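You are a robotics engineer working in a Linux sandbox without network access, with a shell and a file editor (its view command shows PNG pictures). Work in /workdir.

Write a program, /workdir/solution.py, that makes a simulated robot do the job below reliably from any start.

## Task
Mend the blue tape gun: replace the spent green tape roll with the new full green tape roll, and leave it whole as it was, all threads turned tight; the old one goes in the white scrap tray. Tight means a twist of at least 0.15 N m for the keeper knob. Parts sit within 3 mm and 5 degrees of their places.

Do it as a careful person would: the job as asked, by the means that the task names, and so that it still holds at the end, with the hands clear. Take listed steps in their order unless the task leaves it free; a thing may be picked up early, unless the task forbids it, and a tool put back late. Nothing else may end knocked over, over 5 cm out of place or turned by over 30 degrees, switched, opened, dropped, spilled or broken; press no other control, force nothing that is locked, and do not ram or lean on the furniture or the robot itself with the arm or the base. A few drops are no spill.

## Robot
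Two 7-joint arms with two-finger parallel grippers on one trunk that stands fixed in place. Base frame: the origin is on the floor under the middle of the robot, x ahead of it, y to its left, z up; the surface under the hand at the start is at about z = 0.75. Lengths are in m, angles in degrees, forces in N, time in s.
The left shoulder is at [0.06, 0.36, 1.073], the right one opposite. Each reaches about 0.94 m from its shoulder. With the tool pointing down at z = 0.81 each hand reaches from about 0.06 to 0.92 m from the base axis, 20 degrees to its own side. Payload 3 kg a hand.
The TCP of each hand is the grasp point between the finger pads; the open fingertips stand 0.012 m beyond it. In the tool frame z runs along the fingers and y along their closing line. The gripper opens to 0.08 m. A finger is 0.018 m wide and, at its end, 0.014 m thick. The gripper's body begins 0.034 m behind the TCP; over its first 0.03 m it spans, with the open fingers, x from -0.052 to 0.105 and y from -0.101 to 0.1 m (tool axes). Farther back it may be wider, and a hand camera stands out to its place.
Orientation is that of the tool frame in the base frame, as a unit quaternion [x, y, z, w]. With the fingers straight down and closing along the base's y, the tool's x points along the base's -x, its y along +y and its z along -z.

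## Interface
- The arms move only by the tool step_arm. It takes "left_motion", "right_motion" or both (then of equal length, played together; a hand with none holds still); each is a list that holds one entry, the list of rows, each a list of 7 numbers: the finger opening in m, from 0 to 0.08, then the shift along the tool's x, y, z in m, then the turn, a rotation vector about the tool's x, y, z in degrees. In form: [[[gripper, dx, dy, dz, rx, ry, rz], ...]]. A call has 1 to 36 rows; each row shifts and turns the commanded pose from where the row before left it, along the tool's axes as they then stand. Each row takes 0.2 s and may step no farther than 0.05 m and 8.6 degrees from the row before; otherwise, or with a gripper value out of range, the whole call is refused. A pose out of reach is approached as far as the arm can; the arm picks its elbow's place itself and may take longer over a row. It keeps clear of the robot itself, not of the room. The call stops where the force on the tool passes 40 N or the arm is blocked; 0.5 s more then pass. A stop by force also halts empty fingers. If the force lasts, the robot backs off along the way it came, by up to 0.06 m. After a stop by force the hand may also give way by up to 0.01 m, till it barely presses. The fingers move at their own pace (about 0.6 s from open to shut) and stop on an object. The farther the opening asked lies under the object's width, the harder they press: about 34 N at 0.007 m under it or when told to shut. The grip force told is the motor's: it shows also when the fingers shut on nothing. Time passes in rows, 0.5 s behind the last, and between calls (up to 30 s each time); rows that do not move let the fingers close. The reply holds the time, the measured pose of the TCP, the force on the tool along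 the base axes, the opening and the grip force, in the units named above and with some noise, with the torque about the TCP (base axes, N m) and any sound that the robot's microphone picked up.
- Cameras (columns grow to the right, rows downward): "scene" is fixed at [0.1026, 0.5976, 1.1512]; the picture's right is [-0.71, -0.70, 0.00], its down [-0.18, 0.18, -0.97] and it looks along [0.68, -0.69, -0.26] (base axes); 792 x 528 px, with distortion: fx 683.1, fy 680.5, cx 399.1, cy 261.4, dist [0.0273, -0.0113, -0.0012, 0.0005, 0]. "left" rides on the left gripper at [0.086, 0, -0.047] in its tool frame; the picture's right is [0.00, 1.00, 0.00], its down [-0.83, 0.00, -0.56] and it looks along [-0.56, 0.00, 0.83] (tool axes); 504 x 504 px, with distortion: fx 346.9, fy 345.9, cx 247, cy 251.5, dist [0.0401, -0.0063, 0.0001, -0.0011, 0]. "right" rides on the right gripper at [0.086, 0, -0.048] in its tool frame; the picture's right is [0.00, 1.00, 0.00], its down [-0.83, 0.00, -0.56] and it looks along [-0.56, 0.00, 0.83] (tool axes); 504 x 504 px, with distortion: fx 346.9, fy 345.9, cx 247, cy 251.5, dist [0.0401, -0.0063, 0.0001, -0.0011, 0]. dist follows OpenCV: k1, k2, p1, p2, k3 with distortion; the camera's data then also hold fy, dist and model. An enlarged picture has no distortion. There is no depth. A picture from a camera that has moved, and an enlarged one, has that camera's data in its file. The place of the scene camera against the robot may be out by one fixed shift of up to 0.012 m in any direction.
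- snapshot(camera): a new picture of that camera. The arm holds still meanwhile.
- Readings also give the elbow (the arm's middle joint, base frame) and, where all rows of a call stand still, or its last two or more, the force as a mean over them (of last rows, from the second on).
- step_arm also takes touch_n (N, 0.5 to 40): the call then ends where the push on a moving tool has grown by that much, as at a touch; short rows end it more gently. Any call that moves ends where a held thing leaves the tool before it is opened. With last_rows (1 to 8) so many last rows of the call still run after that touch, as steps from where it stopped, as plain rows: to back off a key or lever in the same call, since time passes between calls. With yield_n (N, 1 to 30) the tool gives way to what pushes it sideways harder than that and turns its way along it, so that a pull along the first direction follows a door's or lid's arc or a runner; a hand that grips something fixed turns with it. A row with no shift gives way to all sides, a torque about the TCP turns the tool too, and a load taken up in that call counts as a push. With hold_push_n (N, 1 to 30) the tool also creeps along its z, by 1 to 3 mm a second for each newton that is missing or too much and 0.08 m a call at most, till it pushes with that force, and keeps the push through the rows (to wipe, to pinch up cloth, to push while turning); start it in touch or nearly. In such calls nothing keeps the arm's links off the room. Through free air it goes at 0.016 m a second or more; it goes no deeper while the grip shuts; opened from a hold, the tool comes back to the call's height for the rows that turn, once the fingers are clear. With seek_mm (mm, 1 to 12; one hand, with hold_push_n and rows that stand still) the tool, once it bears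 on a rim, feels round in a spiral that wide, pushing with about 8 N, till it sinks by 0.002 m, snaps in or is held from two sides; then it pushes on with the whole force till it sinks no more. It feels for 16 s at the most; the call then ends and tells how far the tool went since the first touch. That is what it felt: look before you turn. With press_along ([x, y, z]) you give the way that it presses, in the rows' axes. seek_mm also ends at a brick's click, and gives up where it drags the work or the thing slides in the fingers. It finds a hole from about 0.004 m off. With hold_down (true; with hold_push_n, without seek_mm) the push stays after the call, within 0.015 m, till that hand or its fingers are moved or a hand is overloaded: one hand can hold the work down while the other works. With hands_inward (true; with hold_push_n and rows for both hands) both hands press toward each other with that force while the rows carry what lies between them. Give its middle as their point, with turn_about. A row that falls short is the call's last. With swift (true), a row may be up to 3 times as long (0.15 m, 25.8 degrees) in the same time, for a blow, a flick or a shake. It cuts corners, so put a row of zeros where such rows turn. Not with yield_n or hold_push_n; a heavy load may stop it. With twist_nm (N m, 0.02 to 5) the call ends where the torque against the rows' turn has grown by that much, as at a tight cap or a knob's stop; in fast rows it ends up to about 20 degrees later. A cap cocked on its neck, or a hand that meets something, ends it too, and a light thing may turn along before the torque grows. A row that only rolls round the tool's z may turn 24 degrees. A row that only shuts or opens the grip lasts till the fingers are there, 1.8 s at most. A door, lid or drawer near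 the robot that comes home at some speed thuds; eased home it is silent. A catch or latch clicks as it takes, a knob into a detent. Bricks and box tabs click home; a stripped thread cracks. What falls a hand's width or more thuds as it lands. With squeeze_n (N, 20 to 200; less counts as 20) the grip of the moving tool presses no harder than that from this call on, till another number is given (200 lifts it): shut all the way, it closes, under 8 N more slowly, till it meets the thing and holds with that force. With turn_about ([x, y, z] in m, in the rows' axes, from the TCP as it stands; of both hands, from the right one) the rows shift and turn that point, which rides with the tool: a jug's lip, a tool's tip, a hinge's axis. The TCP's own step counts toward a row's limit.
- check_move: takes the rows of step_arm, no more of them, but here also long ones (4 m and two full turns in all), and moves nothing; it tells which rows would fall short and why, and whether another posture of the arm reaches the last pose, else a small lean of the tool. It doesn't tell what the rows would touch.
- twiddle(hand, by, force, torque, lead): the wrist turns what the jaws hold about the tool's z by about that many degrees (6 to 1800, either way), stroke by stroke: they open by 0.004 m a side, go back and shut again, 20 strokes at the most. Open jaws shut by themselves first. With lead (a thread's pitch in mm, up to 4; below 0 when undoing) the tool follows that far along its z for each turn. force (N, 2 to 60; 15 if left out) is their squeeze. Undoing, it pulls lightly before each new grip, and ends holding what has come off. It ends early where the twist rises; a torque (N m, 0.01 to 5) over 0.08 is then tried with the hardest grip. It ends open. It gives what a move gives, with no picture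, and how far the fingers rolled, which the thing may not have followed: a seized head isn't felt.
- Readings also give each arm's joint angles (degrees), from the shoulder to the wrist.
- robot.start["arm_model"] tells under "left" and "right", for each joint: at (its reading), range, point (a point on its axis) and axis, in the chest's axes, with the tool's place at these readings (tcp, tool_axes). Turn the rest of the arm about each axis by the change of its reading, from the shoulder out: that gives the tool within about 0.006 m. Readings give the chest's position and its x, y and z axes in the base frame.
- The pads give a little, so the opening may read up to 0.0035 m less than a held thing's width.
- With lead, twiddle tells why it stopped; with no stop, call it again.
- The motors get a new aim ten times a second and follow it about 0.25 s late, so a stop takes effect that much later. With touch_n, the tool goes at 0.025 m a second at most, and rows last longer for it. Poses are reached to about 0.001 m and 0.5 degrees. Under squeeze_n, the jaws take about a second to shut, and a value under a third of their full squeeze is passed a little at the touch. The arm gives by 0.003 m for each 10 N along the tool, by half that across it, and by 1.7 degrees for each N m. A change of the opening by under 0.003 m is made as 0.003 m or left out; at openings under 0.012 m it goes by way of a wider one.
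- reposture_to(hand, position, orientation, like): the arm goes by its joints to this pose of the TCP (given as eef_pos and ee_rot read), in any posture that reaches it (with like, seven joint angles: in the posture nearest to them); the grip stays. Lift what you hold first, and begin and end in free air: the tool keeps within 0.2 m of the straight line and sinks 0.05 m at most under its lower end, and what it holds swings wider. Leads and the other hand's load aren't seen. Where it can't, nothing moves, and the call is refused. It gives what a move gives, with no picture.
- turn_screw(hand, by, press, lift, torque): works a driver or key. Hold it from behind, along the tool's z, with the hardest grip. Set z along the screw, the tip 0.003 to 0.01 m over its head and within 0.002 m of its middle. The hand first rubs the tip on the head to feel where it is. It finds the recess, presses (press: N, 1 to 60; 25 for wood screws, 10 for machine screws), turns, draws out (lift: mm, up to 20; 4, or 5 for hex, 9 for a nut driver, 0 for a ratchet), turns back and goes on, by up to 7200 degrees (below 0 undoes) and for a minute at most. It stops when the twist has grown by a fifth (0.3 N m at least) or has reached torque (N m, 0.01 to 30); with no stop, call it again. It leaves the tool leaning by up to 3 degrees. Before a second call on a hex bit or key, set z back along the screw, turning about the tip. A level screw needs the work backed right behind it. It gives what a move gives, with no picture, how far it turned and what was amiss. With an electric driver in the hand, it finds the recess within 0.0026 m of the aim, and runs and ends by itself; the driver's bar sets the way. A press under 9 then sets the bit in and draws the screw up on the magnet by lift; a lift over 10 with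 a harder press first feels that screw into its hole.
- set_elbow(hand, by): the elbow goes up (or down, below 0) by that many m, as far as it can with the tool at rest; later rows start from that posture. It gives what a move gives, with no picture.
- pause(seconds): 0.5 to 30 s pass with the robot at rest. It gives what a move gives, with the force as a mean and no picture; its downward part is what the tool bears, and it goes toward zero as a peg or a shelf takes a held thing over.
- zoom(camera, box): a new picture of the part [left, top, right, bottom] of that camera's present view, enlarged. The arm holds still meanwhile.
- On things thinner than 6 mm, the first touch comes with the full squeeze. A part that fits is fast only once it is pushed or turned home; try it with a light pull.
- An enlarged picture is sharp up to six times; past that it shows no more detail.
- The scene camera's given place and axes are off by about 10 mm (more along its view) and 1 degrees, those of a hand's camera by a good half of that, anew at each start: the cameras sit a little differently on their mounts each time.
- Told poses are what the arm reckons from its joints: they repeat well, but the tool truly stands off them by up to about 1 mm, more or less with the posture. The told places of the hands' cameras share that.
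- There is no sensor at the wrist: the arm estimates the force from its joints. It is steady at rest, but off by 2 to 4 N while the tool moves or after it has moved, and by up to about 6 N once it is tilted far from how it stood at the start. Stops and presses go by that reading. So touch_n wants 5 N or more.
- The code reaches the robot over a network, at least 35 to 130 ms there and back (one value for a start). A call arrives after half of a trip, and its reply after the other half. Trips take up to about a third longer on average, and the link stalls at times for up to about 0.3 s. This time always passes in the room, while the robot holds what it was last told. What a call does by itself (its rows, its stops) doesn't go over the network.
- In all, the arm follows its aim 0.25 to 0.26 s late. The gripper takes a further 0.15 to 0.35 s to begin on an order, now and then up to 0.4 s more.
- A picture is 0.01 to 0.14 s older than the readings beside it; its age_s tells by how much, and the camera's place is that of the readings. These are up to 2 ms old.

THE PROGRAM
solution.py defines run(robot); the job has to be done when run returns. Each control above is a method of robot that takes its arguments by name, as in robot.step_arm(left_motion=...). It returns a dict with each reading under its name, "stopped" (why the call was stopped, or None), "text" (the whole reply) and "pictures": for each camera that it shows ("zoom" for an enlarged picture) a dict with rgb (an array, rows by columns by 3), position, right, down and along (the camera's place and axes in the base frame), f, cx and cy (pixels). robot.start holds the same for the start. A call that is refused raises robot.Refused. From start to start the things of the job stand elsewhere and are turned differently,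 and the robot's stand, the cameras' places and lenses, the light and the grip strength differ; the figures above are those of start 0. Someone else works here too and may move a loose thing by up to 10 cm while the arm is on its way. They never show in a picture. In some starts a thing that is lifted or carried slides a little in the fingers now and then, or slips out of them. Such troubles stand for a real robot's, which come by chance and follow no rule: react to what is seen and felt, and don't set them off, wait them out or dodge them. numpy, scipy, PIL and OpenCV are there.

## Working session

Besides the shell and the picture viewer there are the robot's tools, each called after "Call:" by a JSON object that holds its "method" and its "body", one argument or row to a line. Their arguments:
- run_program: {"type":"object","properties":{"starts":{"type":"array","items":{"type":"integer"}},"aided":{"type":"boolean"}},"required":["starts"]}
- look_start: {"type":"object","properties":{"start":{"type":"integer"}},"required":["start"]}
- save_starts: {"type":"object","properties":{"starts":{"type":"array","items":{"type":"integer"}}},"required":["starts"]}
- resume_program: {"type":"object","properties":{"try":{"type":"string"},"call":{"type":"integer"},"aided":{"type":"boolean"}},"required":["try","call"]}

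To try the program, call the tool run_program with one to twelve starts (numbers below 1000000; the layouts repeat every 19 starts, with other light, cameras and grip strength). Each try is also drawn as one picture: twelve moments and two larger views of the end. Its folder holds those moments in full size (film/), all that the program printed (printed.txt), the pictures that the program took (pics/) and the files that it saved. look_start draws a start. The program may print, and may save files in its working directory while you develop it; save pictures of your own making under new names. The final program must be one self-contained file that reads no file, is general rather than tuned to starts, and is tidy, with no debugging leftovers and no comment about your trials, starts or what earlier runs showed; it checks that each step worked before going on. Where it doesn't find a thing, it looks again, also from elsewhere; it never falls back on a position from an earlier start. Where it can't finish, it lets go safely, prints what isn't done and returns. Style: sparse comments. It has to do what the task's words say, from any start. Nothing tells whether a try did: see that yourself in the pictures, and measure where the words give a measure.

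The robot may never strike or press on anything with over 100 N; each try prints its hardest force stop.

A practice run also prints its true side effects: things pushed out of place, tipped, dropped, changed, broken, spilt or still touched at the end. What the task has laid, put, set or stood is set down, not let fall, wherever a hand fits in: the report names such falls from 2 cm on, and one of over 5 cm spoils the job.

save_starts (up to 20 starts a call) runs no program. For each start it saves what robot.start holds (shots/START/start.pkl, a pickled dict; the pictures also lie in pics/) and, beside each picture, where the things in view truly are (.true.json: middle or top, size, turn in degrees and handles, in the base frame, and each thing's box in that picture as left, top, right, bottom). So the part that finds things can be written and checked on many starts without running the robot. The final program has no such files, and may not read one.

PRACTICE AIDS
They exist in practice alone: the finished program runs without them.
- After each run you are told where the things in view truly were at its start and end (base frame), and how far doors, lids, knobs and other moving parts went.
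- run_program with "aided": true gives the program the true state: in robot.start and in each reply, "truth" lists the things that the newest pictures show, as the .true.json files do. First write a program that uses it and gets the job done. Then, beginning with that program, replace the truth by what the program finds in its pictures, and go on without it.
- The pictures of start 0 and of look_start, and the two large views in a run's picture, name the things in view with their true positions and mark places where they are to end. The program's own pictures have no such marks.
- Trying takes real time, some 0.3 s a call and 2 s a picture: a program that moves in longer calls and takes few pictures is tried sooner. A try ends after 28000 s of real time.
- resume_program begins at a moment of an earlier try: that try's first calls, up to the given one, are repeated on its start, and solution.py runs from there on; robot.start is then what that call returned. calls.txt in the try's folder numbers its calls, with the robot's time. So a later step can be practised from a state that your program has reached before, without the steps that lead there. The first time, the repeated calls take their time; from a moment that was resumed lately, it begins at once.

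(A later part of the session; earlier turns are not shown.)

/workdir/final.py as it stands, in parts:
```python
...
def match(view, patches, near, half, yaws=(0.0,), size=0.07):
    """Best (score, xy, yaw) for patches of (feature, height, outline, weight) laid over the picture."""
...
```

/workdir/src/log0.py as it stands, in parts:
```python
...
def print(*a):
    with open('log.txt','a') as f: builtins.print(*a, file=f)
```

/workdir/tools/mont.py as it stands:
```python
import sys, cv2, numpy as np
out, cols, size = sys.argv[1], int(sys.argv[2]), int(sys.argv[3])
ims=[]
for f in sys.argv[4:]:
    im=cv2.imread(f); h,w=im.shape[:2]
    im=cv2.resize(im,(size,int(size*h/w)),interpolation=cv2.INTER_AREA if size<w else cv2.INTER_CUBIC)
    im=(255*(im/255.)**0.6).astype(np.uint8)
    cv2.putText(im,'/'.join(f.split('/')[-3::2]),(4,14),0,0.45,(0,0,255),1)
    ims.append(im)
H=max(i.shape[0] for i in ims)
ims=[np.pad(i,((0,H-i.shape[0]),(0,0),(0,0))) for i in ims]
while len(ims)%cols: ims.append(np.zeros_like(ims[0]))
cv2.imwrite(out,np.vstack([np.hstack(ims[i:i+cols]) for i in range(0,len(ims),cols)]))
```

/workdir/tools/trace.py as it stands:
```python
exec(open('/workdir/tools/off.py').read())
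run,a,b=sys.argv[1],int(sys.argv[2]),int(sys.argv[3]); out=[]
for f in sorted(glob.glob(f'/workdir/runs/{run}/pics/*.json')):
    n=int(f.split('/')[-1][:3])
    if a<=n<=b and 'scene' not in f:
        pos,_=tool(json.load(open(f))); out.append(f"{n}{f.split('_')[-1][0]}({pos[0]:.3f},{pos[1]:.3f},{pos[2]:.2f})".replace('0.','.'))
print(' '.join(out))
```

Call:
{"method": "run_program", "body": {
  "starts": [168,169,170,171,172,173,174,175,176,177,178,179]
}}

```text
start 168: the program ran to its end; ended at 660 s after 211 calls; force stops 0; side effects: none; picture: runs/057_start168/film.png
truly, at the start (base frame, m): blue tape gun middle [0.651, -0.186, 0.792], turned -85.0 degrees; full green tape roll middle [0.774, 0.111, 0.774], turned -158.0 degrees; keeper knob middle [0.62, -0.257, 0.822], turned -85.0 degrees; spent green tape roll middle [0.62, -0.257, 0.787], turned -85.0 degrees; white scrap tray top [0.542, -0.458, 0.754], turned -73.0 degrees; ball of used tape middle [0.528, 0.035, 0.762], turned 10.0 degrees; marker pen middle [0.515, -0.08, 0.759], turned -86.0 degrees; ball of used tape middle [0.502, 0.185, 0.762], turned -90.0 degrees; ball of used tape middle [0.582, 0.125, 0.762], turned -40.0 degrees; white scrap tray middle [0.542, -0.458, 0.767], turned -73.0 degrees; empty tape core middle [0.538, 0.29, 0.774], turned -50.0 degrees
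truly, at the end (base frame, m): blue tape gun middle [0.641, -0.196, 0.792], turned -90.0 degrees; full green tape roll middle [0.603, -0.263, 0.787], turned 177.0 degrees; keeper knob middle [0.603, -0.264, 0.822], turned -180.0 degrees; spent green tape roll middle [0.551, -0.458, 0.778], turned -87.0 degrees; white scrap tray top [0.542, -0.458, 0.754], turned -73.0 degrees; empty tape core middle [0.538, 0.29, 0.774], turned -50.0 degrees; white scrap tray middle [0.542, -0.458, 0.767], turned -73.0 degrees; half used brown tape roll middle [0.547, 0.545, 0.774], turned -90.0 degrees; ball of used tape middle [0.502, 0.185, 0.762], turned -90.0 degrees; ball of used tape middle [0.582, 0.125, 0.762], turned -40.0 degrees
truly, parts that move: tape turns from 0 (shut) to 75 (open) degrees: 0 at the start, 0 to 0 on the way, 0 at the end; tape turns from 0 (shut) to 75 (open) degrees: 0 at the start, 0 to 0 on the way, 0 at the end; tape turns from 0 (shut) to 75 (open) degrees: 0 at the start, 0 to 0 on the way, 0 at the end; tape turns from 0 (shut) to 75 (open) degrees: 0 at the start, 0 to 0 on the way, 0 at the end; tape turns from 0 (shut) to 75 (open) degrees: 0 at the start, 0 to 0 on the way, 0 at the end; tape turns from 0 (shut) to 75 (open) degrees: 0 at the start, 0 to 0 on the way, 0 at the end; tape turns from 0 (shut) to 75 (open) degrees: 0 at the start, 0 to 0 on the way, 0 at the end; tape turns from 0 (shut) to 75 (open) degrees: 0 at the start, 0 to 0 on the way, 0 at the end

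start 169: the program ran to its end; ended at 678 s after 244 calls; force stops 0; side effects: none; picture: runs/057_start169/film.png
truly, at the start (base frame, m): blue tape gun middle [0.638, 0.0, 0.792], turned -94.0 degrees; full green tape roll middle [0.768, 0.278, 0.774], turned -52.0 degrees; keeper knob middle [0.595, -0.065, 0.822], turned -94.0 degrees; spent green tape roll middle [0.595, -0.065, 0.787], turned -94.0 degrees; white scrap tray top [0.626, -0.272, 0.754], turned -94.0 degrees; white scrap tray middle [0.626, -0.272, 0.767], turned -94.0 degrees; ball of used tape middle [0.528, 0.185, 0.762], turned 10.0 degrees; ball of used tape middle [0.582, 0.275, 0.762], turned -40.0 degrees; ball of used tape middle [0.502, 0.335, 0.762], turned -90.0 degrees; tape middle [0.843, -0.226, 0.774], turned to 0.0 degrees (shut 0.0, open 75.0); empty tape core middle [0.538, 0.44, 0.774], turned -50.0 degrees; tape middle [0.859, -0.259, 0.774], turned to 0.0 degrees (shut 0.0, open 75.0); marker pen middle [0.515, 0.07, 0.759], turned -86.0 degrees; tape middle [0.867, -0.184, 0.774], turned to 0.0 degrees (shut 0.0, open 75.0); tape middle [0.87, -0.265, 0.774], turned to 0.0 degrees (shut 0.0, open 75.0); spare tape roll middle [0.888, -0.224, 0.774], turned -90.0 degrees
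truly, at the end (base frame, m): blue tape gun middle [0.626, -0.008, 0.792], turned -99.0 degrees; full green tape roll middle [0.579, -0.069, 0.787], turned -107.0 degrees; keeper knob middle [0.579, -0.07, 0.822], turned -84.0 degrees; spent green tape roll middle [0.628, -0.274, 0.778], turned -95.0 degrees; empty tape core middle [0.538, 0.44, 0.774], turned -50.0 degrees; ball of used tape middle [0.502, 0.335, 0.762], turned -90.0 degrees; ball of used tape middle [0.582, 0.275, 0.762], turned -40.0 degrees; ball of used tape middle [0.528, 0.185, 0.762], turned 10.0 degrees; white scrap tray middle [0.626, -0.272, 0.767], turned -94.0 degrees; marker pen middle [0.515, 0.07, 0.759], turned -86.0 degrees
truly, parts that move: tape turns from 0 (shut) to 75 (open) degrees: 0 at the start, 0 to 0 on the way, 0 at the end; tape turns from 0 (shut) to 75 (open) degrees: 0 at the start, 0 to 0 on the way, 0 at the end; tape turns from 0 (shut) to 75 (open) degrees: 0 at the start, 0 to 0 on the way, 0 at the end; tape turns from 0 (shut) to 75 (open) degrees: 0 at the start, 0 to 0 on the way, 0 at the end; tape turns from 0 (shut) to 75 (open) degrees: 0 at the start, 0 to 0 on the way, 0 at the end; tape turns from 0 (shut) to 75 (open) degrees: 0 at the start, 0 to 0 on the way, 0 at the end; tape turns from 0 (shut) to 75 (open) degrees: 0 at the start, 0 to 0 on the way, 0 at the end; tape turns from 0 (shut) to 75 (open) degrees: 0 at the start, 0 to 0 on the way, 0 at the end

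start 170: the program ran to its end; ended at 621 s after 204 calls; force stops 0; side effects: none; picture: runs/057_start170/film.png
truly, at the start (base frame, m): blue tape gun middle [0.636, 0.003, 0.792], turned -87.0 degrees; full green tape roll middle [0.743, 0.407, 0.774], turned -65.0 degrees; keeper knob middle [0.601, -0.067, 0.822], turned -87.0 degrees; spent green tape roll middle [0.601, -0.067, 0.787], turned -87.0 degrees; white scrap tray top [0.528, -0.251, 0.754], turned -67.0 degrees; ball of used tape middle [0.528, 0.235, 0.762], turned 10.0 degrees; ball of used tape middle [0.582, 0.325, 0.762], turned -40.0 degrees; white scrap tray middle [0.528, -0.251, 0.767], turned -67.0 degrees; marker pen middle [0.515, 0.12, 0.759], turned -86.0 degrees; ball of used tape middle [0.502, 0.385, 0.762], turned -90.0 degrees; empty tape core middle [0.538, 0.49, 0.774], turned -50.0 degrees
truly, at the end (base frame, m): blue tape gun middle [0.628, -0.007, 0.792], turned -92.0 degrees; full green tape roll middle [0.588, -0.073, 0.787], turned -114.0 degrees; keeper knob middle [0.588, -0.073, 0.822], turned -145.0 degrees; spent green tape roll middle [0.535, -0.25, 0.778], turned -90.0 degrees; white scrap tray top [0.528, -0.251, 0.754], turned -67.0 degrees; ball of used tape middle [0.502, 0.385, 0.762], turned -90.0 degrees; empty tape core middle [0.538, 0.49, 0.774], turned -50.0 degrees; ball of used tape middle [0.582, 0.325, 0.762], turned -40.0 degrees; ball of used tape middle [0.528, 0.235, 0.762], turned 10.0 degrees; white scrap tray middle [0.528, -0.251, 0.767], turned -67.0 degrees; marker pen middle [0.515, 0.12, 0.759], turned -86.0 degrees
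truly, parts that move: tape turns from 0 (shut) to 75 (open) degrees: 0 at the start, 0 to 0 on the way, 0 at the end; tape turns from 0 (shut) to 75 (open) degrees: 0 at the start, 0 to 0 on the way, 0 at the end; tape turns from 0 (shut) to 75 (open) degrees: 0 at the start, 0 to 0 on the way, 0 at the end; tape turns from 0 (shut) to 75 (open) degrees: 0 at the start, 0 to 0 on the way, 0 at the end; tape turns from 0 (shut) to 75 (open) degrees: 0 at the start, 0 to 0 on the way, 0 at the end; tape turns from 0 (shut) to 75 (open) degrees: 0 at the start, 0 to 0 on the way, 0 at the end; tape turns from 0 (shut) to 75 (open) degrees: 0 at the start, 0 to 0 on the way, 0 at the end; tape turns from 0 (shut) to 75 (open) degrees: 0 at the start, 0 to 0 on the way, 0 at the end

start 171: the program ran to its end; ended at 636 s after 203 calls; force stops 0; side effects: none; picture: runs/057_start171/film.png
truly, at the start (base frame, m): blue tape gun middle [0.741, -0.01, 0.792], turned -91.0 degrees; full green tape roll middle [0.863, 0.312, 0.774], turned 111.0 degrees; keeper knob middle [0.702, -0.077, 0.822], turned -91.0 degrees; spent green tape roll middle [0.702, -0.077, 0.787], turned -91.0 degrees; white scrap tray top [0.659, -0.278, 0.754], turned -101.0 degrees; ball of used tape middle [0.628, 0.185, 0.762], turned 10.0 degrees; white scrap tray middle [0.659, -0.278, 0.767], turned -101.0 degrees; marker pen middle [0.615, 0.07, 0.759], turned -86.0 degrees; ball of used tape middle [0.602, 0.335, 0.762], turned -90.0 degrees; ball of used tape middle [0.682, 0.275, 0.762], turned -40.0 degrees; empty tape core middle [0.638, 0.44, 0.774], turned -50.0 degrees
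truly, at the end (base frame, m): blue tape gun middle [0.741, -0.016, 0.792], turned -94.0 degrees; full green tape roll middle [0.699, -0.08, 0.787], turned 67.0 degrees; keeper knob middle [0.698, -0.081, 0.822], turned -169.0 degrees; spent green tape roll middle [0.664, -0.278, 0.778], turned -92.0 degrees; white scrap tray top [0.659, -0.278, 0.754], turned -101.0 degrees; ball of used tape middle [0.602, 0.335, 0.762], turned -90.0 degrees; empty tape core middle [0.638, 0.44, 0.774], turned -50.0 degrees; ball of used tape middle [0.682, 0.275, 0.762], turned -40.0 degrees; ball of used tape middle [0.628, 0.185, 0.762], turned 10.0 degrees; white scrap tray middle [0.659, -0.278, 0.767], turned -101.0 degrees; marker pen middle [0.615, 0.07, 0.759], turned -86.0 degrees
truly, parts that move: tape turns from 0 (shut) to 75 (open) degrees: 0 at the start, 0 to 0 on the way, 0 at the end; tape turns from 0 (shut) to 75 (open) degrees: 0 at the start, 0 to 0 on the way, 0 at the end; tape turns from 0 (shut) to 75 (open) degrees: 0 at the start, 0 to 0 on the way, 0 at the end; tape gun brake nut turns from 0 (shut) to 180 (open) degrees: 0 at the start, 0 to 0 on the way, 0 at the end; tape turns from 0 (shut) to 75 (open) degrees: 0 at the start, 0 to 0 on the way, 0 at the end; tape turns from 0 (shut) to 75 (open) degrees: 0 at the start, 0 to 0 on the way, 0 at the end; tape turns from 0 (shut) to 75 (open) degrees: 0 at the start, 0 to 0 on the way, 0 at the end; tape turns from 0 (shut) to 75 (open) degrees: 0 at the start, 0 to 0 on the way, 0 at the end

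start 172: the program ran to its end; ended at 642 s after 210 calls; force stops 0; side effects: none; picture: runs/057_start172/film.png
truly, at the start (base frame, m): blue tape gun middle [0.793, -0.078, 0.792], turned -84.0 degrees; full green tape roll middle [0.898, 0.238, 0.774], turned -100.0 degrees; keeper knob middle [0.762, -0.149, 0.822], turned -84.0 degrees; spent green tape roll middle [0.762, -0.149, 0.787], turned -84.0 degrees; white scrap tray top [0.714, -0.323, 0.754], turned -98.0 degrees; ball of used tape middle [0.678, 0.135, 0.762], turned 10.0 degrees; ball of used tape middle [0.652, 0.285, 0.762], turned -90.0 degrees; ball of used tape middle [0.732, 0.225, 0.762], turned -40.0 degrees; marker pen middle [0.665, 0.02, 0.759], turned -86.0 degrees; empty tape core middle [0.688, 0.39, 0.774], turned -50.0 degrees; white scrap tray middle [0.714, -0.323, 0.767], turned -98.0 degrees
truly, at the end (base frame, m): blue tape gun middle [0.789, -0.08, 0.792], turned -85.0 degrees; full green tape roll middle [0.757, -0.151, 0.787], turned -126.0 degrees; keeper knob middle [0.757, -0.151, 0.822], turned 163.0 degrees; spent green tape roll middle [0.72, -0.326, 0.778], turned -84.0 degrees; white scrap tray top [0.714, -0.323, 0.754], turned -98.0 degrees; empty tape core middle [0.688, 0.39, 0.774], turned -50.0 degrees; ball of used tape middle [0.652, 0.285, 0.762], turned -90.0 degrees; ball of used tape middle [0.732, 0.225, 0.762], turned -40.0 degrees; ball of used tape middle [0.678, 0.135, 0.762], turned 10.0 degrees; white scrap tray middle [0.714, -0.323, 0.767], turned -98.0 degrees; half used brown tape roll middle [0.697, 0.645, 0.774], turned -90.0 degrees
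truly, parts that move: tape turns from 0 (shut) to 75 (open) degrees: 0 at the start, 0 to 0 on the way, 0 at the end; tape gun brake nut turns from 0 (shut) to 180 (open) degrees: 0 at the start, 0 to 0 on the way, 0 at the end; tape gun hub turns from 0 (shut) to 360 (open) degrees: -0 at the start, -0 to -0 on the way, -0 at the end; tape turns from 0 (shut) to 75 (open) degrees: 0 at the start, 0 to 0 on the way, 0 at the end; tape turns from 0 (shut) to 75 (open) degrees: 0 at the start, 0 to 0 on the way, 0 at the end; tape turns from 0 (shut) to 75 (open) degrees: 0 at the start, 0 to 0 on the way, 0 at the end; tape turns from 0 (shut) to 75 (open) degrees: 0 at the start, 0 to 0 on the way, 0 at the end; tape turns from 0 (shut) to 75 (open) degrees: 0 at the start, 0 to 0 on the way, 0 at the end

start 173: the program ran to its end; ended at 714 s after 256 calls; force stops 0; side effects: none; picture: runs/057_start173/film.png
truly, at the start (base frame, m): blue tape gun middle [0.638, -0.027, 0.792], turned -89.0 degrees; full green tape roll middle [0.677, 0.27, 0.774], turned -85.0 degrees; keeper knob middle [0.601, -0.095, 0.822], turned -89.0 degrees; spent green tape roll middle [0.601, -0.095, 0.787], turned -89.0 degrees; white scrap tray top [0.555, -0.298, 0.754], turned -69.0 degrees; white scrap tray middle [0.555, -0.298, 0.767], turned -69.0 degrees; ball of used tape middle [0.528, 0.185, 0.762], turned 10.0 degrees; marker pen middle [0.515, 0.07, 0.759], turned -86.0 degrees; ball of used tape middle [0.582, 0.275, 0.762], turned -40.0 degrees; ball of used tape middle [0.502, 0.335, 0.762], turned -90.0 degrees; tape middle [0.845, -0.238, 0.774], turned to 0.0 degrees (shut 0.0, open 75.0); tape middle [0.843, -0.226, 0.774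], turned to 0.0 degrees (shut 0.0, open 75.0); tape middle [0.851, -0.249, 0.774], turned to 0.0 degrees (shut 0.0, open 75.0); tape middle [0.844, -0.213, 0.774], turned to 0.0 degrees (shut 0.0, open 75.0); tape middle [0.849, -0.202, 0.774], turned to 0.0 degrees (shut 0.0, open 75.0); tape middle [0.87, -0.265, 0.774], turned to 0.0 degrees (shut 0.0, open 75.0)
truly, at the end (base frame, m): blue tape gun middle [0.63, -0.036, 0.792], turned -93.0 degrees; full green tape roll middle [0.59, -0.102, 0.787], turned -178.0 degrees; keeper knob middle [0.589, -0.102, 0.822], turned -147.0 degrees; spent green tape roll middle [0.56, -0.299, 0.778], turned -90.0 degrees; empty tape core middle [0.538, 0.44, 0.774], turned -50.0 degrees; ball of used tape middle [0.502, 0.335, 0.762], turned -90.0 degrees; ball of used tape middle [0.582, 0.275, 0.762], turned -40.0 degrees; ball of used tape middle [0.528, 0.185, 0.762], turned 10.0 degrees; white scrap tray middle [0.555, -0.298, 0.767], turned -69.0 degrees; half used brown tape roll middle [0.547, 0.695, 0.774], turned -90.0 degrees; marker pen middle [0.515, 0.07, 0.759], turned -86.0 degrees
truly, parts that move: tape turns from 0 (shut) to 75 (open) degrees: 0 at the start, 0 to 0 on the way, 0 at the end; tape turns from 0 (shut) to 75 (open) degrees: 0 at the start, 0 to 0 on the way, 0 at the end; tape turns from 0 (shut) to 75 (open) degrees: 0 at the start, 0 to 0 on the way, 0 at the end; tape turns from 0 (shut) to 75 (open) degrees: 0 at the start, 0 to 0 on the way, 0 at the end; tape turns from 0 (shut) to 75 (open) degrees: 0 at the start, 0 to 0 on the way, 0 at the end; tape turns from 0 (shut) to 75 (open) degrees: 0 at the start, 0 to 0 on the way, 0 at the end; tape turns from 0 (shut) to 75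 (open) degrees: 0 at the start, 0 to 0 on the way, 0 at the end; tape turns from 0 (shut) to 75 (open) degrees: 0 at the start, 0 to 0 on the way, 0 at the end

start 174: the program ran to its end; ended at 645 s after 213 calls; force stops 0; side effects: none; picture: runs/057_start174/film.png
truly, at the start (base frame, m): blue tape gun middle [0.686, -0.08, 0.792], turned -91.0 degrees; full green tape roll middle [0.75, 0.282, 0.774], turned -75.0 degrees; keeper knob middle [0.647, -0.146, 0.822], turned -91.0 degrees; spent green tape roll middle [0.647, -0.146, 0.787], turned -91.0 degrees; white scrap tray top [0.622, -0.357, 0.754], turned -115.0 degrees; ball of used tape middle [0.578, 0.135, 0.762], turned 10.0 degrees; ball of used tape middle [0.632, 0.225, 0.762], turned -40.0 degrees; marker pen middle [0.565, 0.02, 0.759], turned -86.0 degrees; ball of used tape middle [0.552, 0.285, 0.762], turned -90.0 degrees; empty tape core middle [0.588, 0.39, 0.774], turned -50.0 degrees; white scrap tray middle [0.622, -0.357, 0.767], turned -115.0 degrees; tape gun middle [0.931, -0.021, 0.78], turned -48.0 degrees; tape middle [0.927, -0.087, 0.781], turned to 0.0 degrees (shut 0.0, open 75.0); tape middle [0.92, -0.097, 0.781], turned to 0.0 degrees (shut 0.0, open 75.0); tape middle [0.915, -0.108, 0.781], turned to 0.0 degrees (shut 0.0, open 75.0); tape middle [0.913, -0.12, 0.781], turned to 0.0 degrees (shut 0.0, open 75.0)
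truly, at the end (base frame, m): blue tape gun middle [0.68, -0.091, 0.792], turned -95.0 degrees; full green tape roll middle [0.637, -0.156, 0.787], turned -120.0 degrees; keeper knob middle [0.636, -0.155, 0.822], turned -154.0 degrees; spent green tape roll middle [0.625, -0.36, 0.778], turned -94.0 degrees; empty tape core middle [0.588, 0.39, 0.774], turned -50.0 degrees; ball of used tape middle [0.552, 0.285, 0.762], turned -90.0 degrees; ball of used tape middle [0.632, 0.225, 0.762], turned -40.0 degrees; white scrap tray middle [0.622, -0.357, 0.767], turned -115.0 degrees; ball of used tape middle [0.578, 0.135, 0.762], turned 10.0 degrees; half used brown tape roll middle [0.597, 0.645, 0.774], turned -90.0 degrees
truly, parts that move: tape turns from 0 (shut) to 75 (open) degrees: 0 at the start, 0 to 0 on the way, 0 at the end; tape turns from 0 (shut) to 75 (open) degrees: 0 at the start, 0 to 0 on the way, 0 at the end; tape turns from 0 (shut) to 75 (open) degrees: 0 at the start, 0 to 0 on the way, 0 at the end; tape turns from 0 (shut) to 75 (open) degrees: 0 at the start, 0 to 0 on the way, 0 at the end; tape turns from 0 (shut) to 75 (open) degrees: 0 at the start, 0 to 0 on the way, 0 at the end; tape turns from 0 (shut) to 75 (open) degrees: 0 at the start, 0 to 0 on the way, 0 at the end; tape turns from 0 (shut) to 75 (open) degrees: 0 at the start, 0 to 0 on the way, 0 at the end; tape turns from 0 (shut) to 75 (open) degrees: 0 at the start, 0 to 0 on the way, 0 at the end

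start 175: the program ran to its end; ended at 655 s after 217 calls; force stops 0; side effects: none; picture: runs/057_start175/film.png
truly, at the start (base frame, m): blue tape gun middle [0.7, 0.057, 0.792], turned -89.0 degrees; full green tape roll middle [0.778, 0.301, 0.774], turned 22.0 degrees; keeper knob middle [0.664, -0.011, 0.822], turned -89.0 degrees; spent green tape roll middle [0.664, -0.011, 0.787], turned -89.0 degrees; white scrap tray top [0.583, -0.268, 0.754], turned -73.0 degrees; ball of used tape middle [0.632, 0.275, 0.762], turned -40.0 degrees; ball of used tape middle [0.578, 0.185, 0.762], turned 10.0 degrees; ball of used tape middle [0.552, 0.335, 0.762], turned -90.0 degrees; white scrap tray middle [0.583, -0.268, 0.767], turned -73.0 degrees; empty tape core middle [0.588, 0.44, 0.774], turned -50.0 degrees; marker pen middle [0.565, 0.07, 0.759], turned -86.0 degrees
truly, at the end (base frame, m): blue tape gun middle [0.669, 0.134, 0.792], turned -89.0 degrees; full green tape roll middle [0.632, 0.066, 0.787], turned -25.0 degrees; keeper knob middle [0.633, 0.066, 0.822], turned -148.0 degrees; spent green tape roll middle [0.591, -0.269, 0.778], turned -87.0 degrees; white scrap tray top [0.583, -0.268, 0.754], turned -73.0 degrees; ball of used tape middle [0.552, 0.335, 0.762], turned -90.0 degrees; empty tape core middle [0.588, 0.44, 0.774], turned -50.0 degrees; ball of used tape middle [0.632, 0.275, 0.762], turned -40.0 degrees; ball of used tape middle [0.578, 0.185, 0.762], turned 10.0 degrees; white scrap tray middle [0.583, -0.268, 0.767], turned -73.0 degrees; marker pen middle [0.565, 0.07, 0.759], turned -86.0 degrees
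truly, parts that move: tape turns from 0 (shut) to 75 (open) degrees: 0 at the start, 0 to 0 on the way, 0 at the end; tape turns from 0 (shut) to 75 (open) degrees: 0 at the start, 0 to 0 on the way, 0 at the end; tape turns from 0 (shut) to 75 (open) degrees: 0 at the start, 0 to 0 on the way, 0 at the end; tape turns from 0 (shut) to 75 (open) degrees: 0 at the start, 0 to 0 on the way, 0 at the end; tape turns from 0 (shut) to 75 (open) degrees: 0 at the start, 0 to 0 on the way, 0 at the end; tape turns from 0 (shut) to 75 (open) degrees: 0 at the start, 0 to 0 on the way, 0 at the end; tape turns from 0 (shut) to 75 (open) degrees: 0 at the start, 0 to 0 on the way, 0 at the end; tape turns from 0 (shut) to 75 (open) degrees: 0 at the start, 0 to 0 on the way, 0 at the end

start 176: the program ran to its end; ended at 672 s after 233 calls; force stops 0; side effects: scrap tipped; marker black was pushed out of place; scrap was pushed out of place; picture: runs/057_start176/film.png
truly, at the start (base frame, m): blue tape gun middle [0.654, 0.039, 0.792], turned -90.0 degrees; full green tape roll middle [0.715, 0.376, 0.774], turned 27.0 degrees; keeper knob middle [0.616, -0.029, 0.822], turned -90.0 degrees; spent green tape roll middle [0.616, -0.029, 0.787], turned -90.0 degrees; white scrap tray top [0.529, -0.249, 0.754], turned -72.0 degrees; white scrap tray middle [0.529, -0.249, 0.767], turned -72.0 degrees; ball of used tape middle [0.528, 0.235, 0.762], turned 10.0 degrees; ball of used tape middle [0.582, 0.325, 0.762], turned -40.0 degrees; marker pen middle [0.515, 0.12, 0.759], turned -86.0 degrees; ball of used tape middle [0.502, 0.385, 0.762], turned -90.0 degrees; empty tape core middle [0.538, 0.49, 0.774], turned -50.0 degrees;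 tape middle [0.845, -0.188, 0.774], turned to 0.0 degrees (shut 0.0, open 75.0); tape middle [0.843, -0.176, 0.774], turned to 0.0 degrees (shut 0.0, open 75.0); tape middle [0.851, -0.199, 0.774], turned to 0.0 degrees (shut 0.0, open 75.0); tape middle [0.844, -0.163, 0.774], turned to 0.0 degrees (shut 0.0, open 75.0); tape middle [0.859, -0.209, 0.774], turned to 0.0 degrees (shut 0.0, open 75.0)
truly, at the end (base frame, m): blue tape gun middle [0.648, 0.032, 0.792], turned -93.0 degrees; full green tape roll middle [0.607, -0.033, 0.787], turned 29.0 degrees; keeper knob middle [0.607, -0.034, 0.822], turned -148.0 degrees; spent green tape roll middle [0.54, -0.248, 0.778], turned -89.0 degrees; white scrap tray top [0.529, -0.249, 0.754], turned -72.0 degrees; ball of used tape middle [0.502, 0.385, 0.762], turned -90.0 degrees; ball of used tape middle [0.547, 0.413, 0.763], turned -160.0 degrees; empty tape core middle [0.538, 0.49, 0.774], turned -50.0 degrees; ball of used tape middle [0.582, 0.325, 0.762], turned -40.0 degrees; white scrap tray middle [0.529, -0.249, 0.767], turned -72.0 degrees; marker pen middle [0.522, 0.136, 0.758], turned -107.0 degrees
truly, parts that move: tape turns from 0 (shut) to 75 (open) degrees: 0 at the start, 0 to 0 on the way, 0 at the end; tape turns from 0 (shut) to 75 (open) degrees: 0 at the start, 0 to 0 on the way, 0 at the end; tape turns from 0 (shut) to 75 (open) degrees: 0 at the start, 0 to 0 on the way, 0 at the end; tape turns from 0 (shut) to 75 (open) degrees: 0 at the start, 0 to 0 on the way, 0 at the end; tape turns from 0 (shut) to 75 (open) degrees: 0 at the start, 0 to 0 on the way, 0 at the end; tape turns from 0 (shut) to 75 (open) degrees: 0 at the start, 0 to 0 on the way, 0 at the end; tape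 turns from 0 (shut) to 75 (open) degrees: 0 at the start, 0 to 0 on the way, 0 at the end; tape turns from 0 (shut) to 75 (open) degrees: 0 at the start, 0 to 0 on the way, 0 at the end

start 177: the program ran to its end; ended at 632 s after 205 calls; force stops 0; side effects: none; picture: runs/057_start177/film.png
truly, at the start (base frame, m): blue tape gun middle [0.66, -0.179, 0.792], turned -90.0 degrees; full green tape roll middle [0.753, 0.175, 0.774], turned 50.0 degrees; keeper knob middle [0.622, -0.246, 0.822], turned -90.0 degrees; spent green tape roll middle [0.622, -0.246, 0.787], turned -90.0 degrees; white scrap tray top [0.572, -0.461, 0.754], turned -111.0 degrees; white scrap tray middle [0.572, -0.461, 0.767], turned -111.0 degrees; ball of used tape middle [0.528, 0.035, 0.762], turned 10.0 degrees; ball of used tape middle [0.502, 0.185, 0.762], turned -90.0 degrees; marker pen middle [0.515, -0.08, 0.759], turned -86.0 degrees; ball of used tape middle [0.582, 0.125, 0.762], turned -40.0 degrees
truly, at the end (base frame, m): blue tape gun middle [0.655, -0.186, 0.792], turned -93.0 degrees; full green tape roll middle [0.612, -0.25, 0.787], turned 17.0 degrees; keeper knob middle [0.613, -0.251, 0.822], turned -163.0 degrees; spent green tape roll middle [0.576, -0.459, 0.778], turned -91.0 degrees; empty tape core middle [0.538, 0.29, 0.774], turned -50.0 degrees; half used brown tape roll middle [0.547, 0.545, 0.774], turned -90.0 degrees; white scrap tray middle [0.572, -0.461, 0.767], turned -111.0 degrees; ball of used tape middle [0.502, 0.185, 0.762], turned -90.0 degrees; ball of used tape middle [0.582, 0.125, 0.762], turned -40.0 degrees
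truly, parts that move: tape turns from 0 (shut) to 75 (open) degrees: 0 at the start, 0 to 0 on the way, 0 at the end; tape turns from 0 (shut) to 75 (open) degrees: 0 at the start, 0 to 0 on the way, 0 at the end; tape turns from 0 (shut) to 75 (open) degrees: 0 at the start, 0 to 0 on the way, 0 at the end; tape turns from 0 (shut) to 75 (open) degrees: 0 at the start, 0 to 0 on the way, 0 at the end; tape turns from 0 (shut) to 75 (open) degrees: 0 at the start, 0 to 0 on the way, 0 at the end; tape turns from 0 (shut) to 75 (open) degrees: 0 at the start, 0 to 0 on the way, 0 at the end; tape turns from 0 (shut) to 75 (open) degrees: 0 at the start, 0 to 0 on the way, 0 at the end; tape turns from 0 (shut) to 75 (open) degrees: 0 at the start, 0 to 0 on the way, 0 at the end

start 178: the program ran to its end; ended at 624 s after 204 calls; force stops 0; side effects: none; picture: runs/057_start178/film.png
truly, at the start (base frame, m): blue tape gun middle [0.655, -0.132, 0.792], turned -89.0 degrees; full green tape roll middle [0.762, 0.246, 0.774], turned 145.0 degrees; keeper knob middle [0.618, -0.2, 0.822], turned -89.0 degrees; spent green tape roll middle [0.618, -0.2, 0.787], turned -89.0 degrees; white scrap tray top [0.566, -0.391, 0.754], turned -75.0 degrees; ball of used tape middle [0.528, 0.085, 0.762], turned 10.0 degrees; ball of used tape middle [0.582, 0.175, 0.762], turned -40.0 degrees; ball of used tape middle [0.502, 0.235, 0.762], turned -90.0 degrees; marker pen middle [0.515, -0.03, 0.759], turned -86.0 degrees; white scrap tray middle [0.566, -0.391, 0.767], turned -75.0 degrees; empty tape core middle [0.538, 0.34, 0.774], turned -50.0 degrees; tape middle [0.845, -0.338, 0.774], turned to 0.0 degrees (shut 0.0, open 75.0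); tape middle [0.849, -0.302, 0.774], turned to 0.0 degrees (shut 0.0, open 75.0)
truly, at the end (base frame, m): blue tape gun middle [0.649, -0.14, 0.792], turned -91.0 degrees; full green tape roll middle [0.609, -0.207, 0.787], turned 109.0 degrees; keeper knob middle [0.609, -0.207, 0.822], turned -165.0 degrees; spent green tape roll middle [0.572, -0.392, 0.778], turned -86.0 degrees; empty tape core middle [0.538, 0.34, 0.774], turned -50.0 degrees; ball of used tape middle [0.502, 0.235, 0.762], turned -90.0 degrees; white scrap tray middle [0.566, -0.391, 0.767], turned -75.0 degrees; half used brown tape roll middle [0.547, 0.595, 0.774], turned -90.0 degrees; ball of used tape middle [0.582, 0.175, 0.762], turned -40.0 degrees; ball of used tape middle [0.528, 0.085, 0.762], turned 10.0 degrees
truly, parts that move: tape turns from 0 (shut) to 75 (open) degrees: 0 at the start, 0 to 0 on the way, 0 at the end; tape turns from 0 (shut) to 75 (open) degrees: 0 at the start, 0 to 0 on the way, 0 at the end; tape turns from 0 (shut) to 75 (open) degrees: 0 at the start, 0 to 0 on the way, 0 at the end; tape turns from 0 (shut) to 75 (open) degrees: 0 at the start, 0 to 0 on the way, 0 at the end; tape turns from 0 (shut) to 75 (open) degrees: 0 at the start, 0 to 0 on the way, 0 at the end; tape turns from 0 (shut) to 75 (open) degrees: 0 at the start, 0 to 0 on the way, 0 at the end; tape turns from 0 (shut) to 75 (open) degrees: 0 at the start, 0 to 0 on the way, 0 at the end; tape turns from 0 (shut) to 75 (open) degrees: 0 at the start, 0 to 0 on the way, 0 at the end

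start 179: the program ran to its end; ended at 617 s after 199 calls; force stops 0; side effects: none; picture: runs/057_start179/film.png
truly, at the start (base frame, m): blue tape gun middle [0.703, -0.039, 0.792], turned -88.0 degrees; full green tape roll middle [0.733, 0.269, 0.774], turned -7.0 degrees; keeper knob middle [0.667, -0.107, 0.822], turned -88.0 degrees; spent green tape roll middle [0.667, -0.107, 0.787], turned -88.0 degrees; white scrap tray top [0.582, -0.308, 0.754], turned -113.0 degrees; white scrap tray middle [0.582, -0.308, 0.767], turned -113.0 degrees; ball of used tape middle [0.578, 0.185, 0.762], turned 10.0 degrees; ball of used tape middle [0.632, 0.275, 0.762], turned -40.0 degrees; ball of used tape middle [0.552, 0.335, 0.762], turned -90.0 degrees; marker pen middle [0.565, 0.07, 0.759], turned -86.0 degrees; empty tape core middle [0.588, 0.44, 0.774], turned -50.0 degrees
truly, at the end (base frame, m): blue tape gun middle [0.692, -0.048, 0.792], turned -91.0 degrees; full green tape roll middle [0.652, -0.115, 0.787], turned -49.0 degrees; keeper knob middle [0.653, -0.114, 0.822], turned -159.0 degrees; spent green tape roll middle [0.59, -0.308, 0.778], turned -87.0 degrees; white scrap tray top [0.582, -0.308, 0.754], turned -113.0 degrees; ball of used tape middle [0.552, 0.335, 0.762], turned -90.0 degrees; empty tape core middle [0.588, 0.44, 0.774], turned -50.0 degrees; ball of used tape middle [0.632, 0.275, 0.762], turned -40.0 degrees; ball of used tape middle [0.578, 0.185, 0.762], turned 10.0 degrees; white scrap tray middle [0.582, -0.308, 0.767], turned -113.0 degrees; marker pen middle [0.565, 0.07, 0.759], turned -86.0 degrees
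truly, parts that move: tape turns from 0 (shut) to 75 (open) degrees: 0 at the start, 0 to 0 on the way, 0 at the end; tape turns from 0 (shut) to 75 (open) degrees: 0 at the start, 0 to 0 on the way, 0 at the end; tape turns from 0 (shut) to 75 (open) degrees: 0 at the start, 0 to 0 on the way, 0 at the end; tape turns from 0 (shut) to 75 (open) degrees: 0 at the start, 0 to 0 on the way, 0 at the end; tape turns from 0 (shut) to 75 (open) degrees: 0 at the start, 0 to 0 on the way, 0 at the end; tape gun brake nut turns from 0 (shut) to 180 (open) degrees: 0 at the start, 0 to 0 on the way, 0 at the end; tape turns from 0 (shut) to 75 (open) degrees: 0 at the start, 0 to 0 on the way, 0 at the end; tape turns from 0 (shut) to 75 (open) degrees: 0 at the start, 0 to 0 on the way, 0 at the end
```

```bash
cd /workdir && python tools/trace.py 057_start176 100 175 2>/dev/null | tail -3; ls runs/057_start176/film | tr '\n' ' '; python tools/mont.py view/g176.png 3 430 $(ls runs/057_start176/pics/*.png | awk -F/ '{n=substr($NF,1,3)+0; if(n>=112&&n<=150)print}' | head -9)
```

```text
101r(.526,-.306,.95) 104r(.460,-.248,1.00) 107l(.615,.350,1.00) 109l(.659,.376,.95) 111l(.691,.431,.95) 113l(.694,.322,.95) 116l(.670,.376,.90) 118l(.671,.375,.83) 131r(.421,.164,1.00) 133r(.429,.132,.95) 135r(.406,.192,.95) 138r(.493,.128,.95) 141r(.610,-.031,.87) 144r(.439,.145,.90) 146r(.439,.145,.83) 155r(.395,.180,1.00) 157r(.428,.132,.95) 159r(.405,.192,.95) 161r(.492,.127,.95) 164r(.611,-.030,.88) 167r(.439,.144,.90) 169r(.437,.144,.83)
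00_0s.png 01_20s.png 02_36s.png 03_117s.png 04_190s.png 05_260s.png 06_291s.png 07_349s.png 08_392s.png 09_459s.png 10_603s.png 11_672s.png 
```

View /workdir/view/g176.png

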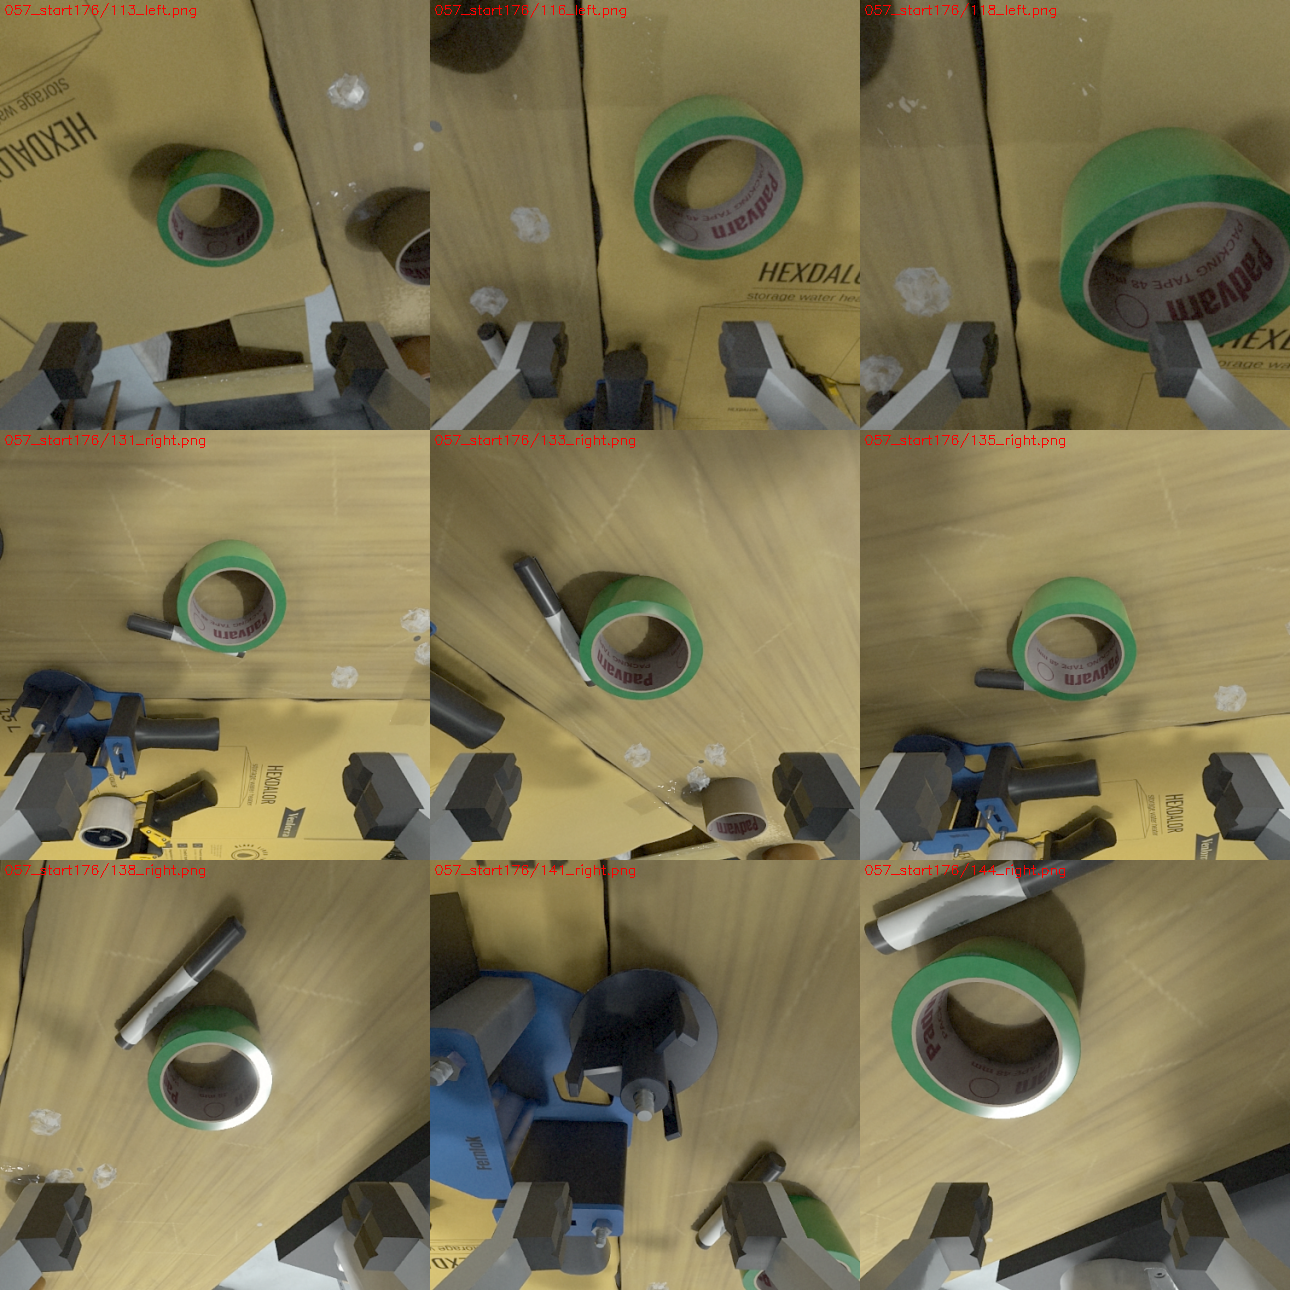

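```bash
cd /workdir && python - <<'EOF'
import glob,re,collections
n=collections.Counter(); runs=set()
for f in sorted(glob.glob('runs/0[1-5]*/log.txt')):
    for l in open(f):
        if 'left the tool' in l:
            m=re.match(r'\s*(\d+) ([lr]) \w+ t=([\d.]+) \[([^\]]*)\].*row (\d+).*\[([\w/]*)\]$',l)
            if m:
                w=m[6].split('/'); key=(f.split('_')[1][:-8],m[1],m[4])
                if key in runs: continue
                runs.add(key); print(f[5:-8],m[2],m[4].replace('0.','.'),'row',m[5],w[0][:6],'/'.join(w[-2:]))
EOF
```

```text
010_start25 r  .4158 -.2899  .8856 row 15 remove put_aside/carry
016_start41 r  .5924 -.2204  .8837 row 4 scrap_ scrap_spent_roll/carry
019_start41 r  .4103 -.0497  .8856 row 8 stand_ put_aside/set_down
020_start41 r  .4137 -.0575  .8837 row 14 stand_ put_aside/carry
020_start41 r  .6644 -.2277  .8584 row 5 stand_ stand_up/tip_over
020_start41 r  .4523 -.1087  .9501 row 13 stand_ stand_up/tip_over
028_start19 r  .6919 -.0868  .8656 row 1 refit_ sight/sight_hub
028_start41 r  .3769 -.1832  .8215 row 4 refit_ put_aside/set_down
032_start104 r  .5746 -.2091  .8847 row 18 remove put_aside/carry
032_start104 r  .5554 -.2103  .798  row 7 remove put_aside/set_down
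032_start106 l .784  .1893 .8835 row 8 mount_ stand_up/pick
032_start106 l .805  .2464 .8555 row 6 mount_ stand_up/pick
032_start109 l .6941 .2362 .8863 row 8 mount_ stand_up/pick
035_start121 r  .6148 -.2051  .8849 row 6 remove remove_knob/unscrew
042_start121 r  .6148 -.2052  .8851 row 6  
044_start121 r  .3992 -.2458  .8278 row 5 park_k pick_knob/pick
046_start133 r  .6923 -.0889  .8298 row 14 refit_ tighten/snug
046_start135 r  .3573 -.0271  .8507 row 5 mount_ mount_full_roll/pick
046_start142 r  .7556 -.1836  .884  row 6 remove remove_knob/unscrew
049_start142 r  .757  -.1829  .8784 row 5 park_k recover_knob/unscrew
051_start151 l .6991 .4043 .8839 row 8 mount_ stand_up/pick
051_start151 r  .3895 -.1201  .8463 row 6 refit_ refit_knob/pick
052_start151 r .3554 .0024 .8806 row 8 mount_ mount_full_roll/pick
056_start109 r  .3629 -.1313  .8788 row 8 mount_ mount_full_roll/pick
056_start135 r  .5586 -.1023  .8692 row 6 scrap_ scrap_spent_roll/pick
056_start140 r  .6053 -.206   .83   row 11 refit_ tighten/snug
056_start158 r  .4473 -.2765  .8847 row 17 remove put_aside/carry
```

```bash
cd /workdir && python tools/trace.py 057_start175 0 260 2>/dev/null | tail -1 | cut -c1-1300; echo; python tools/trace.py 050_start144 0 260 2>/dev/null | tail -1 | cut -c1-1300
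```

```text
0l(.584,.266,1.10) 0r(.608,-.261,1.12) 3r(.541,-.139,1.08) 6r(.661,-.023,.97) 8r(.667,.059,.94) 10r(.672,-.090,.94) 14r(.669,-.015,.87) 16r(.669,-.014,.90) 19r(.669,-.005,.86) 21r(.660,-.003,.97) 24r(.423,-.050,1.05) 26r(.621,.029,1.00) 38r(.666,-.010,.88) 44r(.664,-.010,.88) 51r(.664,-.013,.88) 65r(.419,.088,1.05) 67r(.561,-.236,1.00) 70r(.662,-.014,.88) 74r(.624,-.016,.91) 76r(.624,-.015,.85) 82r(.542,-.239,.88) 83r(.542,-.239,.88) 94r(.522,-.268,1.00) 97r(.531,-.277,.95) 99r(.556,-.218,.95) 101r(.574,-.325,.95) 103r(.512,-.268,1.00) 107l(.660,.367,1.00) 109l(.717,.307,.95) 111l(.756,.358,.95) 113l(.747,.250,.95) 115l(.733,.305,.90) 118l(.733,.305,.83) 132r(.663,-.014,.87) 134r(.662,-.013,.88) 136r(.663,-.013,.88) 139r(.622,.017,1.00) 143r(.641,.066,.88) 146r(.420,.053,.90) 148r(.419,.054,.83) 154r(.595,.062,.89) 156r(.596,.060,.89) 164r(.638,.064,.88) 167r(.596,.098,1.00) 177r(.642,.062,.88) 181r(.451,-.050,.88) 183r(.451,-.051,.81) 190r(.540,.037,.88) 200r(.638,.066,.88) 206r(.638,.064,.88) 236r(.635,.063,.88)

0l(.600,.210,1.11) 0r(.485,-.290,1.12) 3r(.541,-.139,1.08) 6r(.710,-.159,.97) 8r(.703,-.085,.95) 10r(.707,-.235,.95) 14r(.703,-.160,.87) 16r(.705,-.160,.90) 19r(.709,-.163,.86) 21r(.712,-.159,.97) 24r(.474,-.204,1.05) 26r(.673,-.129,1.00) 38r(.711,-.161,.88) 44r(.710,-.160,.87) 51r(.708,-.161,.88) 65r(.468,-.054,1.05) 67r(.603,-.382,1.00) 70r(.709,-.161,.87) 74r(.670,-.163,.91) 76r(.670,-.162,.84) 82r(.682,-.353,.88) 83r(.682,-.353,.88) 95r(.661,-.382,1.00) 97r(.670,-.381,.95) 99r(.707,-.329,.95) 101r(.702,-.437,.95) 103r(.653,-.383,1.00) 107l(.713,.218,1.00) 109l(.767,.193,.95) 111l(.813,.239,.95) 113l(.788,.132,.95) 116l(.783,.188,.90) 118l(.783,.188,.83) 132r(.707,-.163,.87) 135r(.668,-.132,1.00) 139r(.789,-.162,.87) 142r(.458,-.082,.90) 144r(.458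,-.080,.83) 150r(.742,-.160,.88) 152r(.742,-.159,.88) 160r(.787,-.161,.88) 163r(.748,-.132,1.00) 173r(.787,-.161,.88) 177r(.504,-.205,.88) 179r(.503,-.206,.81) 186r(.685,-.173,.89) 196r(.788,-.159,.88) 202r(.787,-.161,.87) 208r(.786,-.162,.88) 230r(.783,-.162,.88)
```

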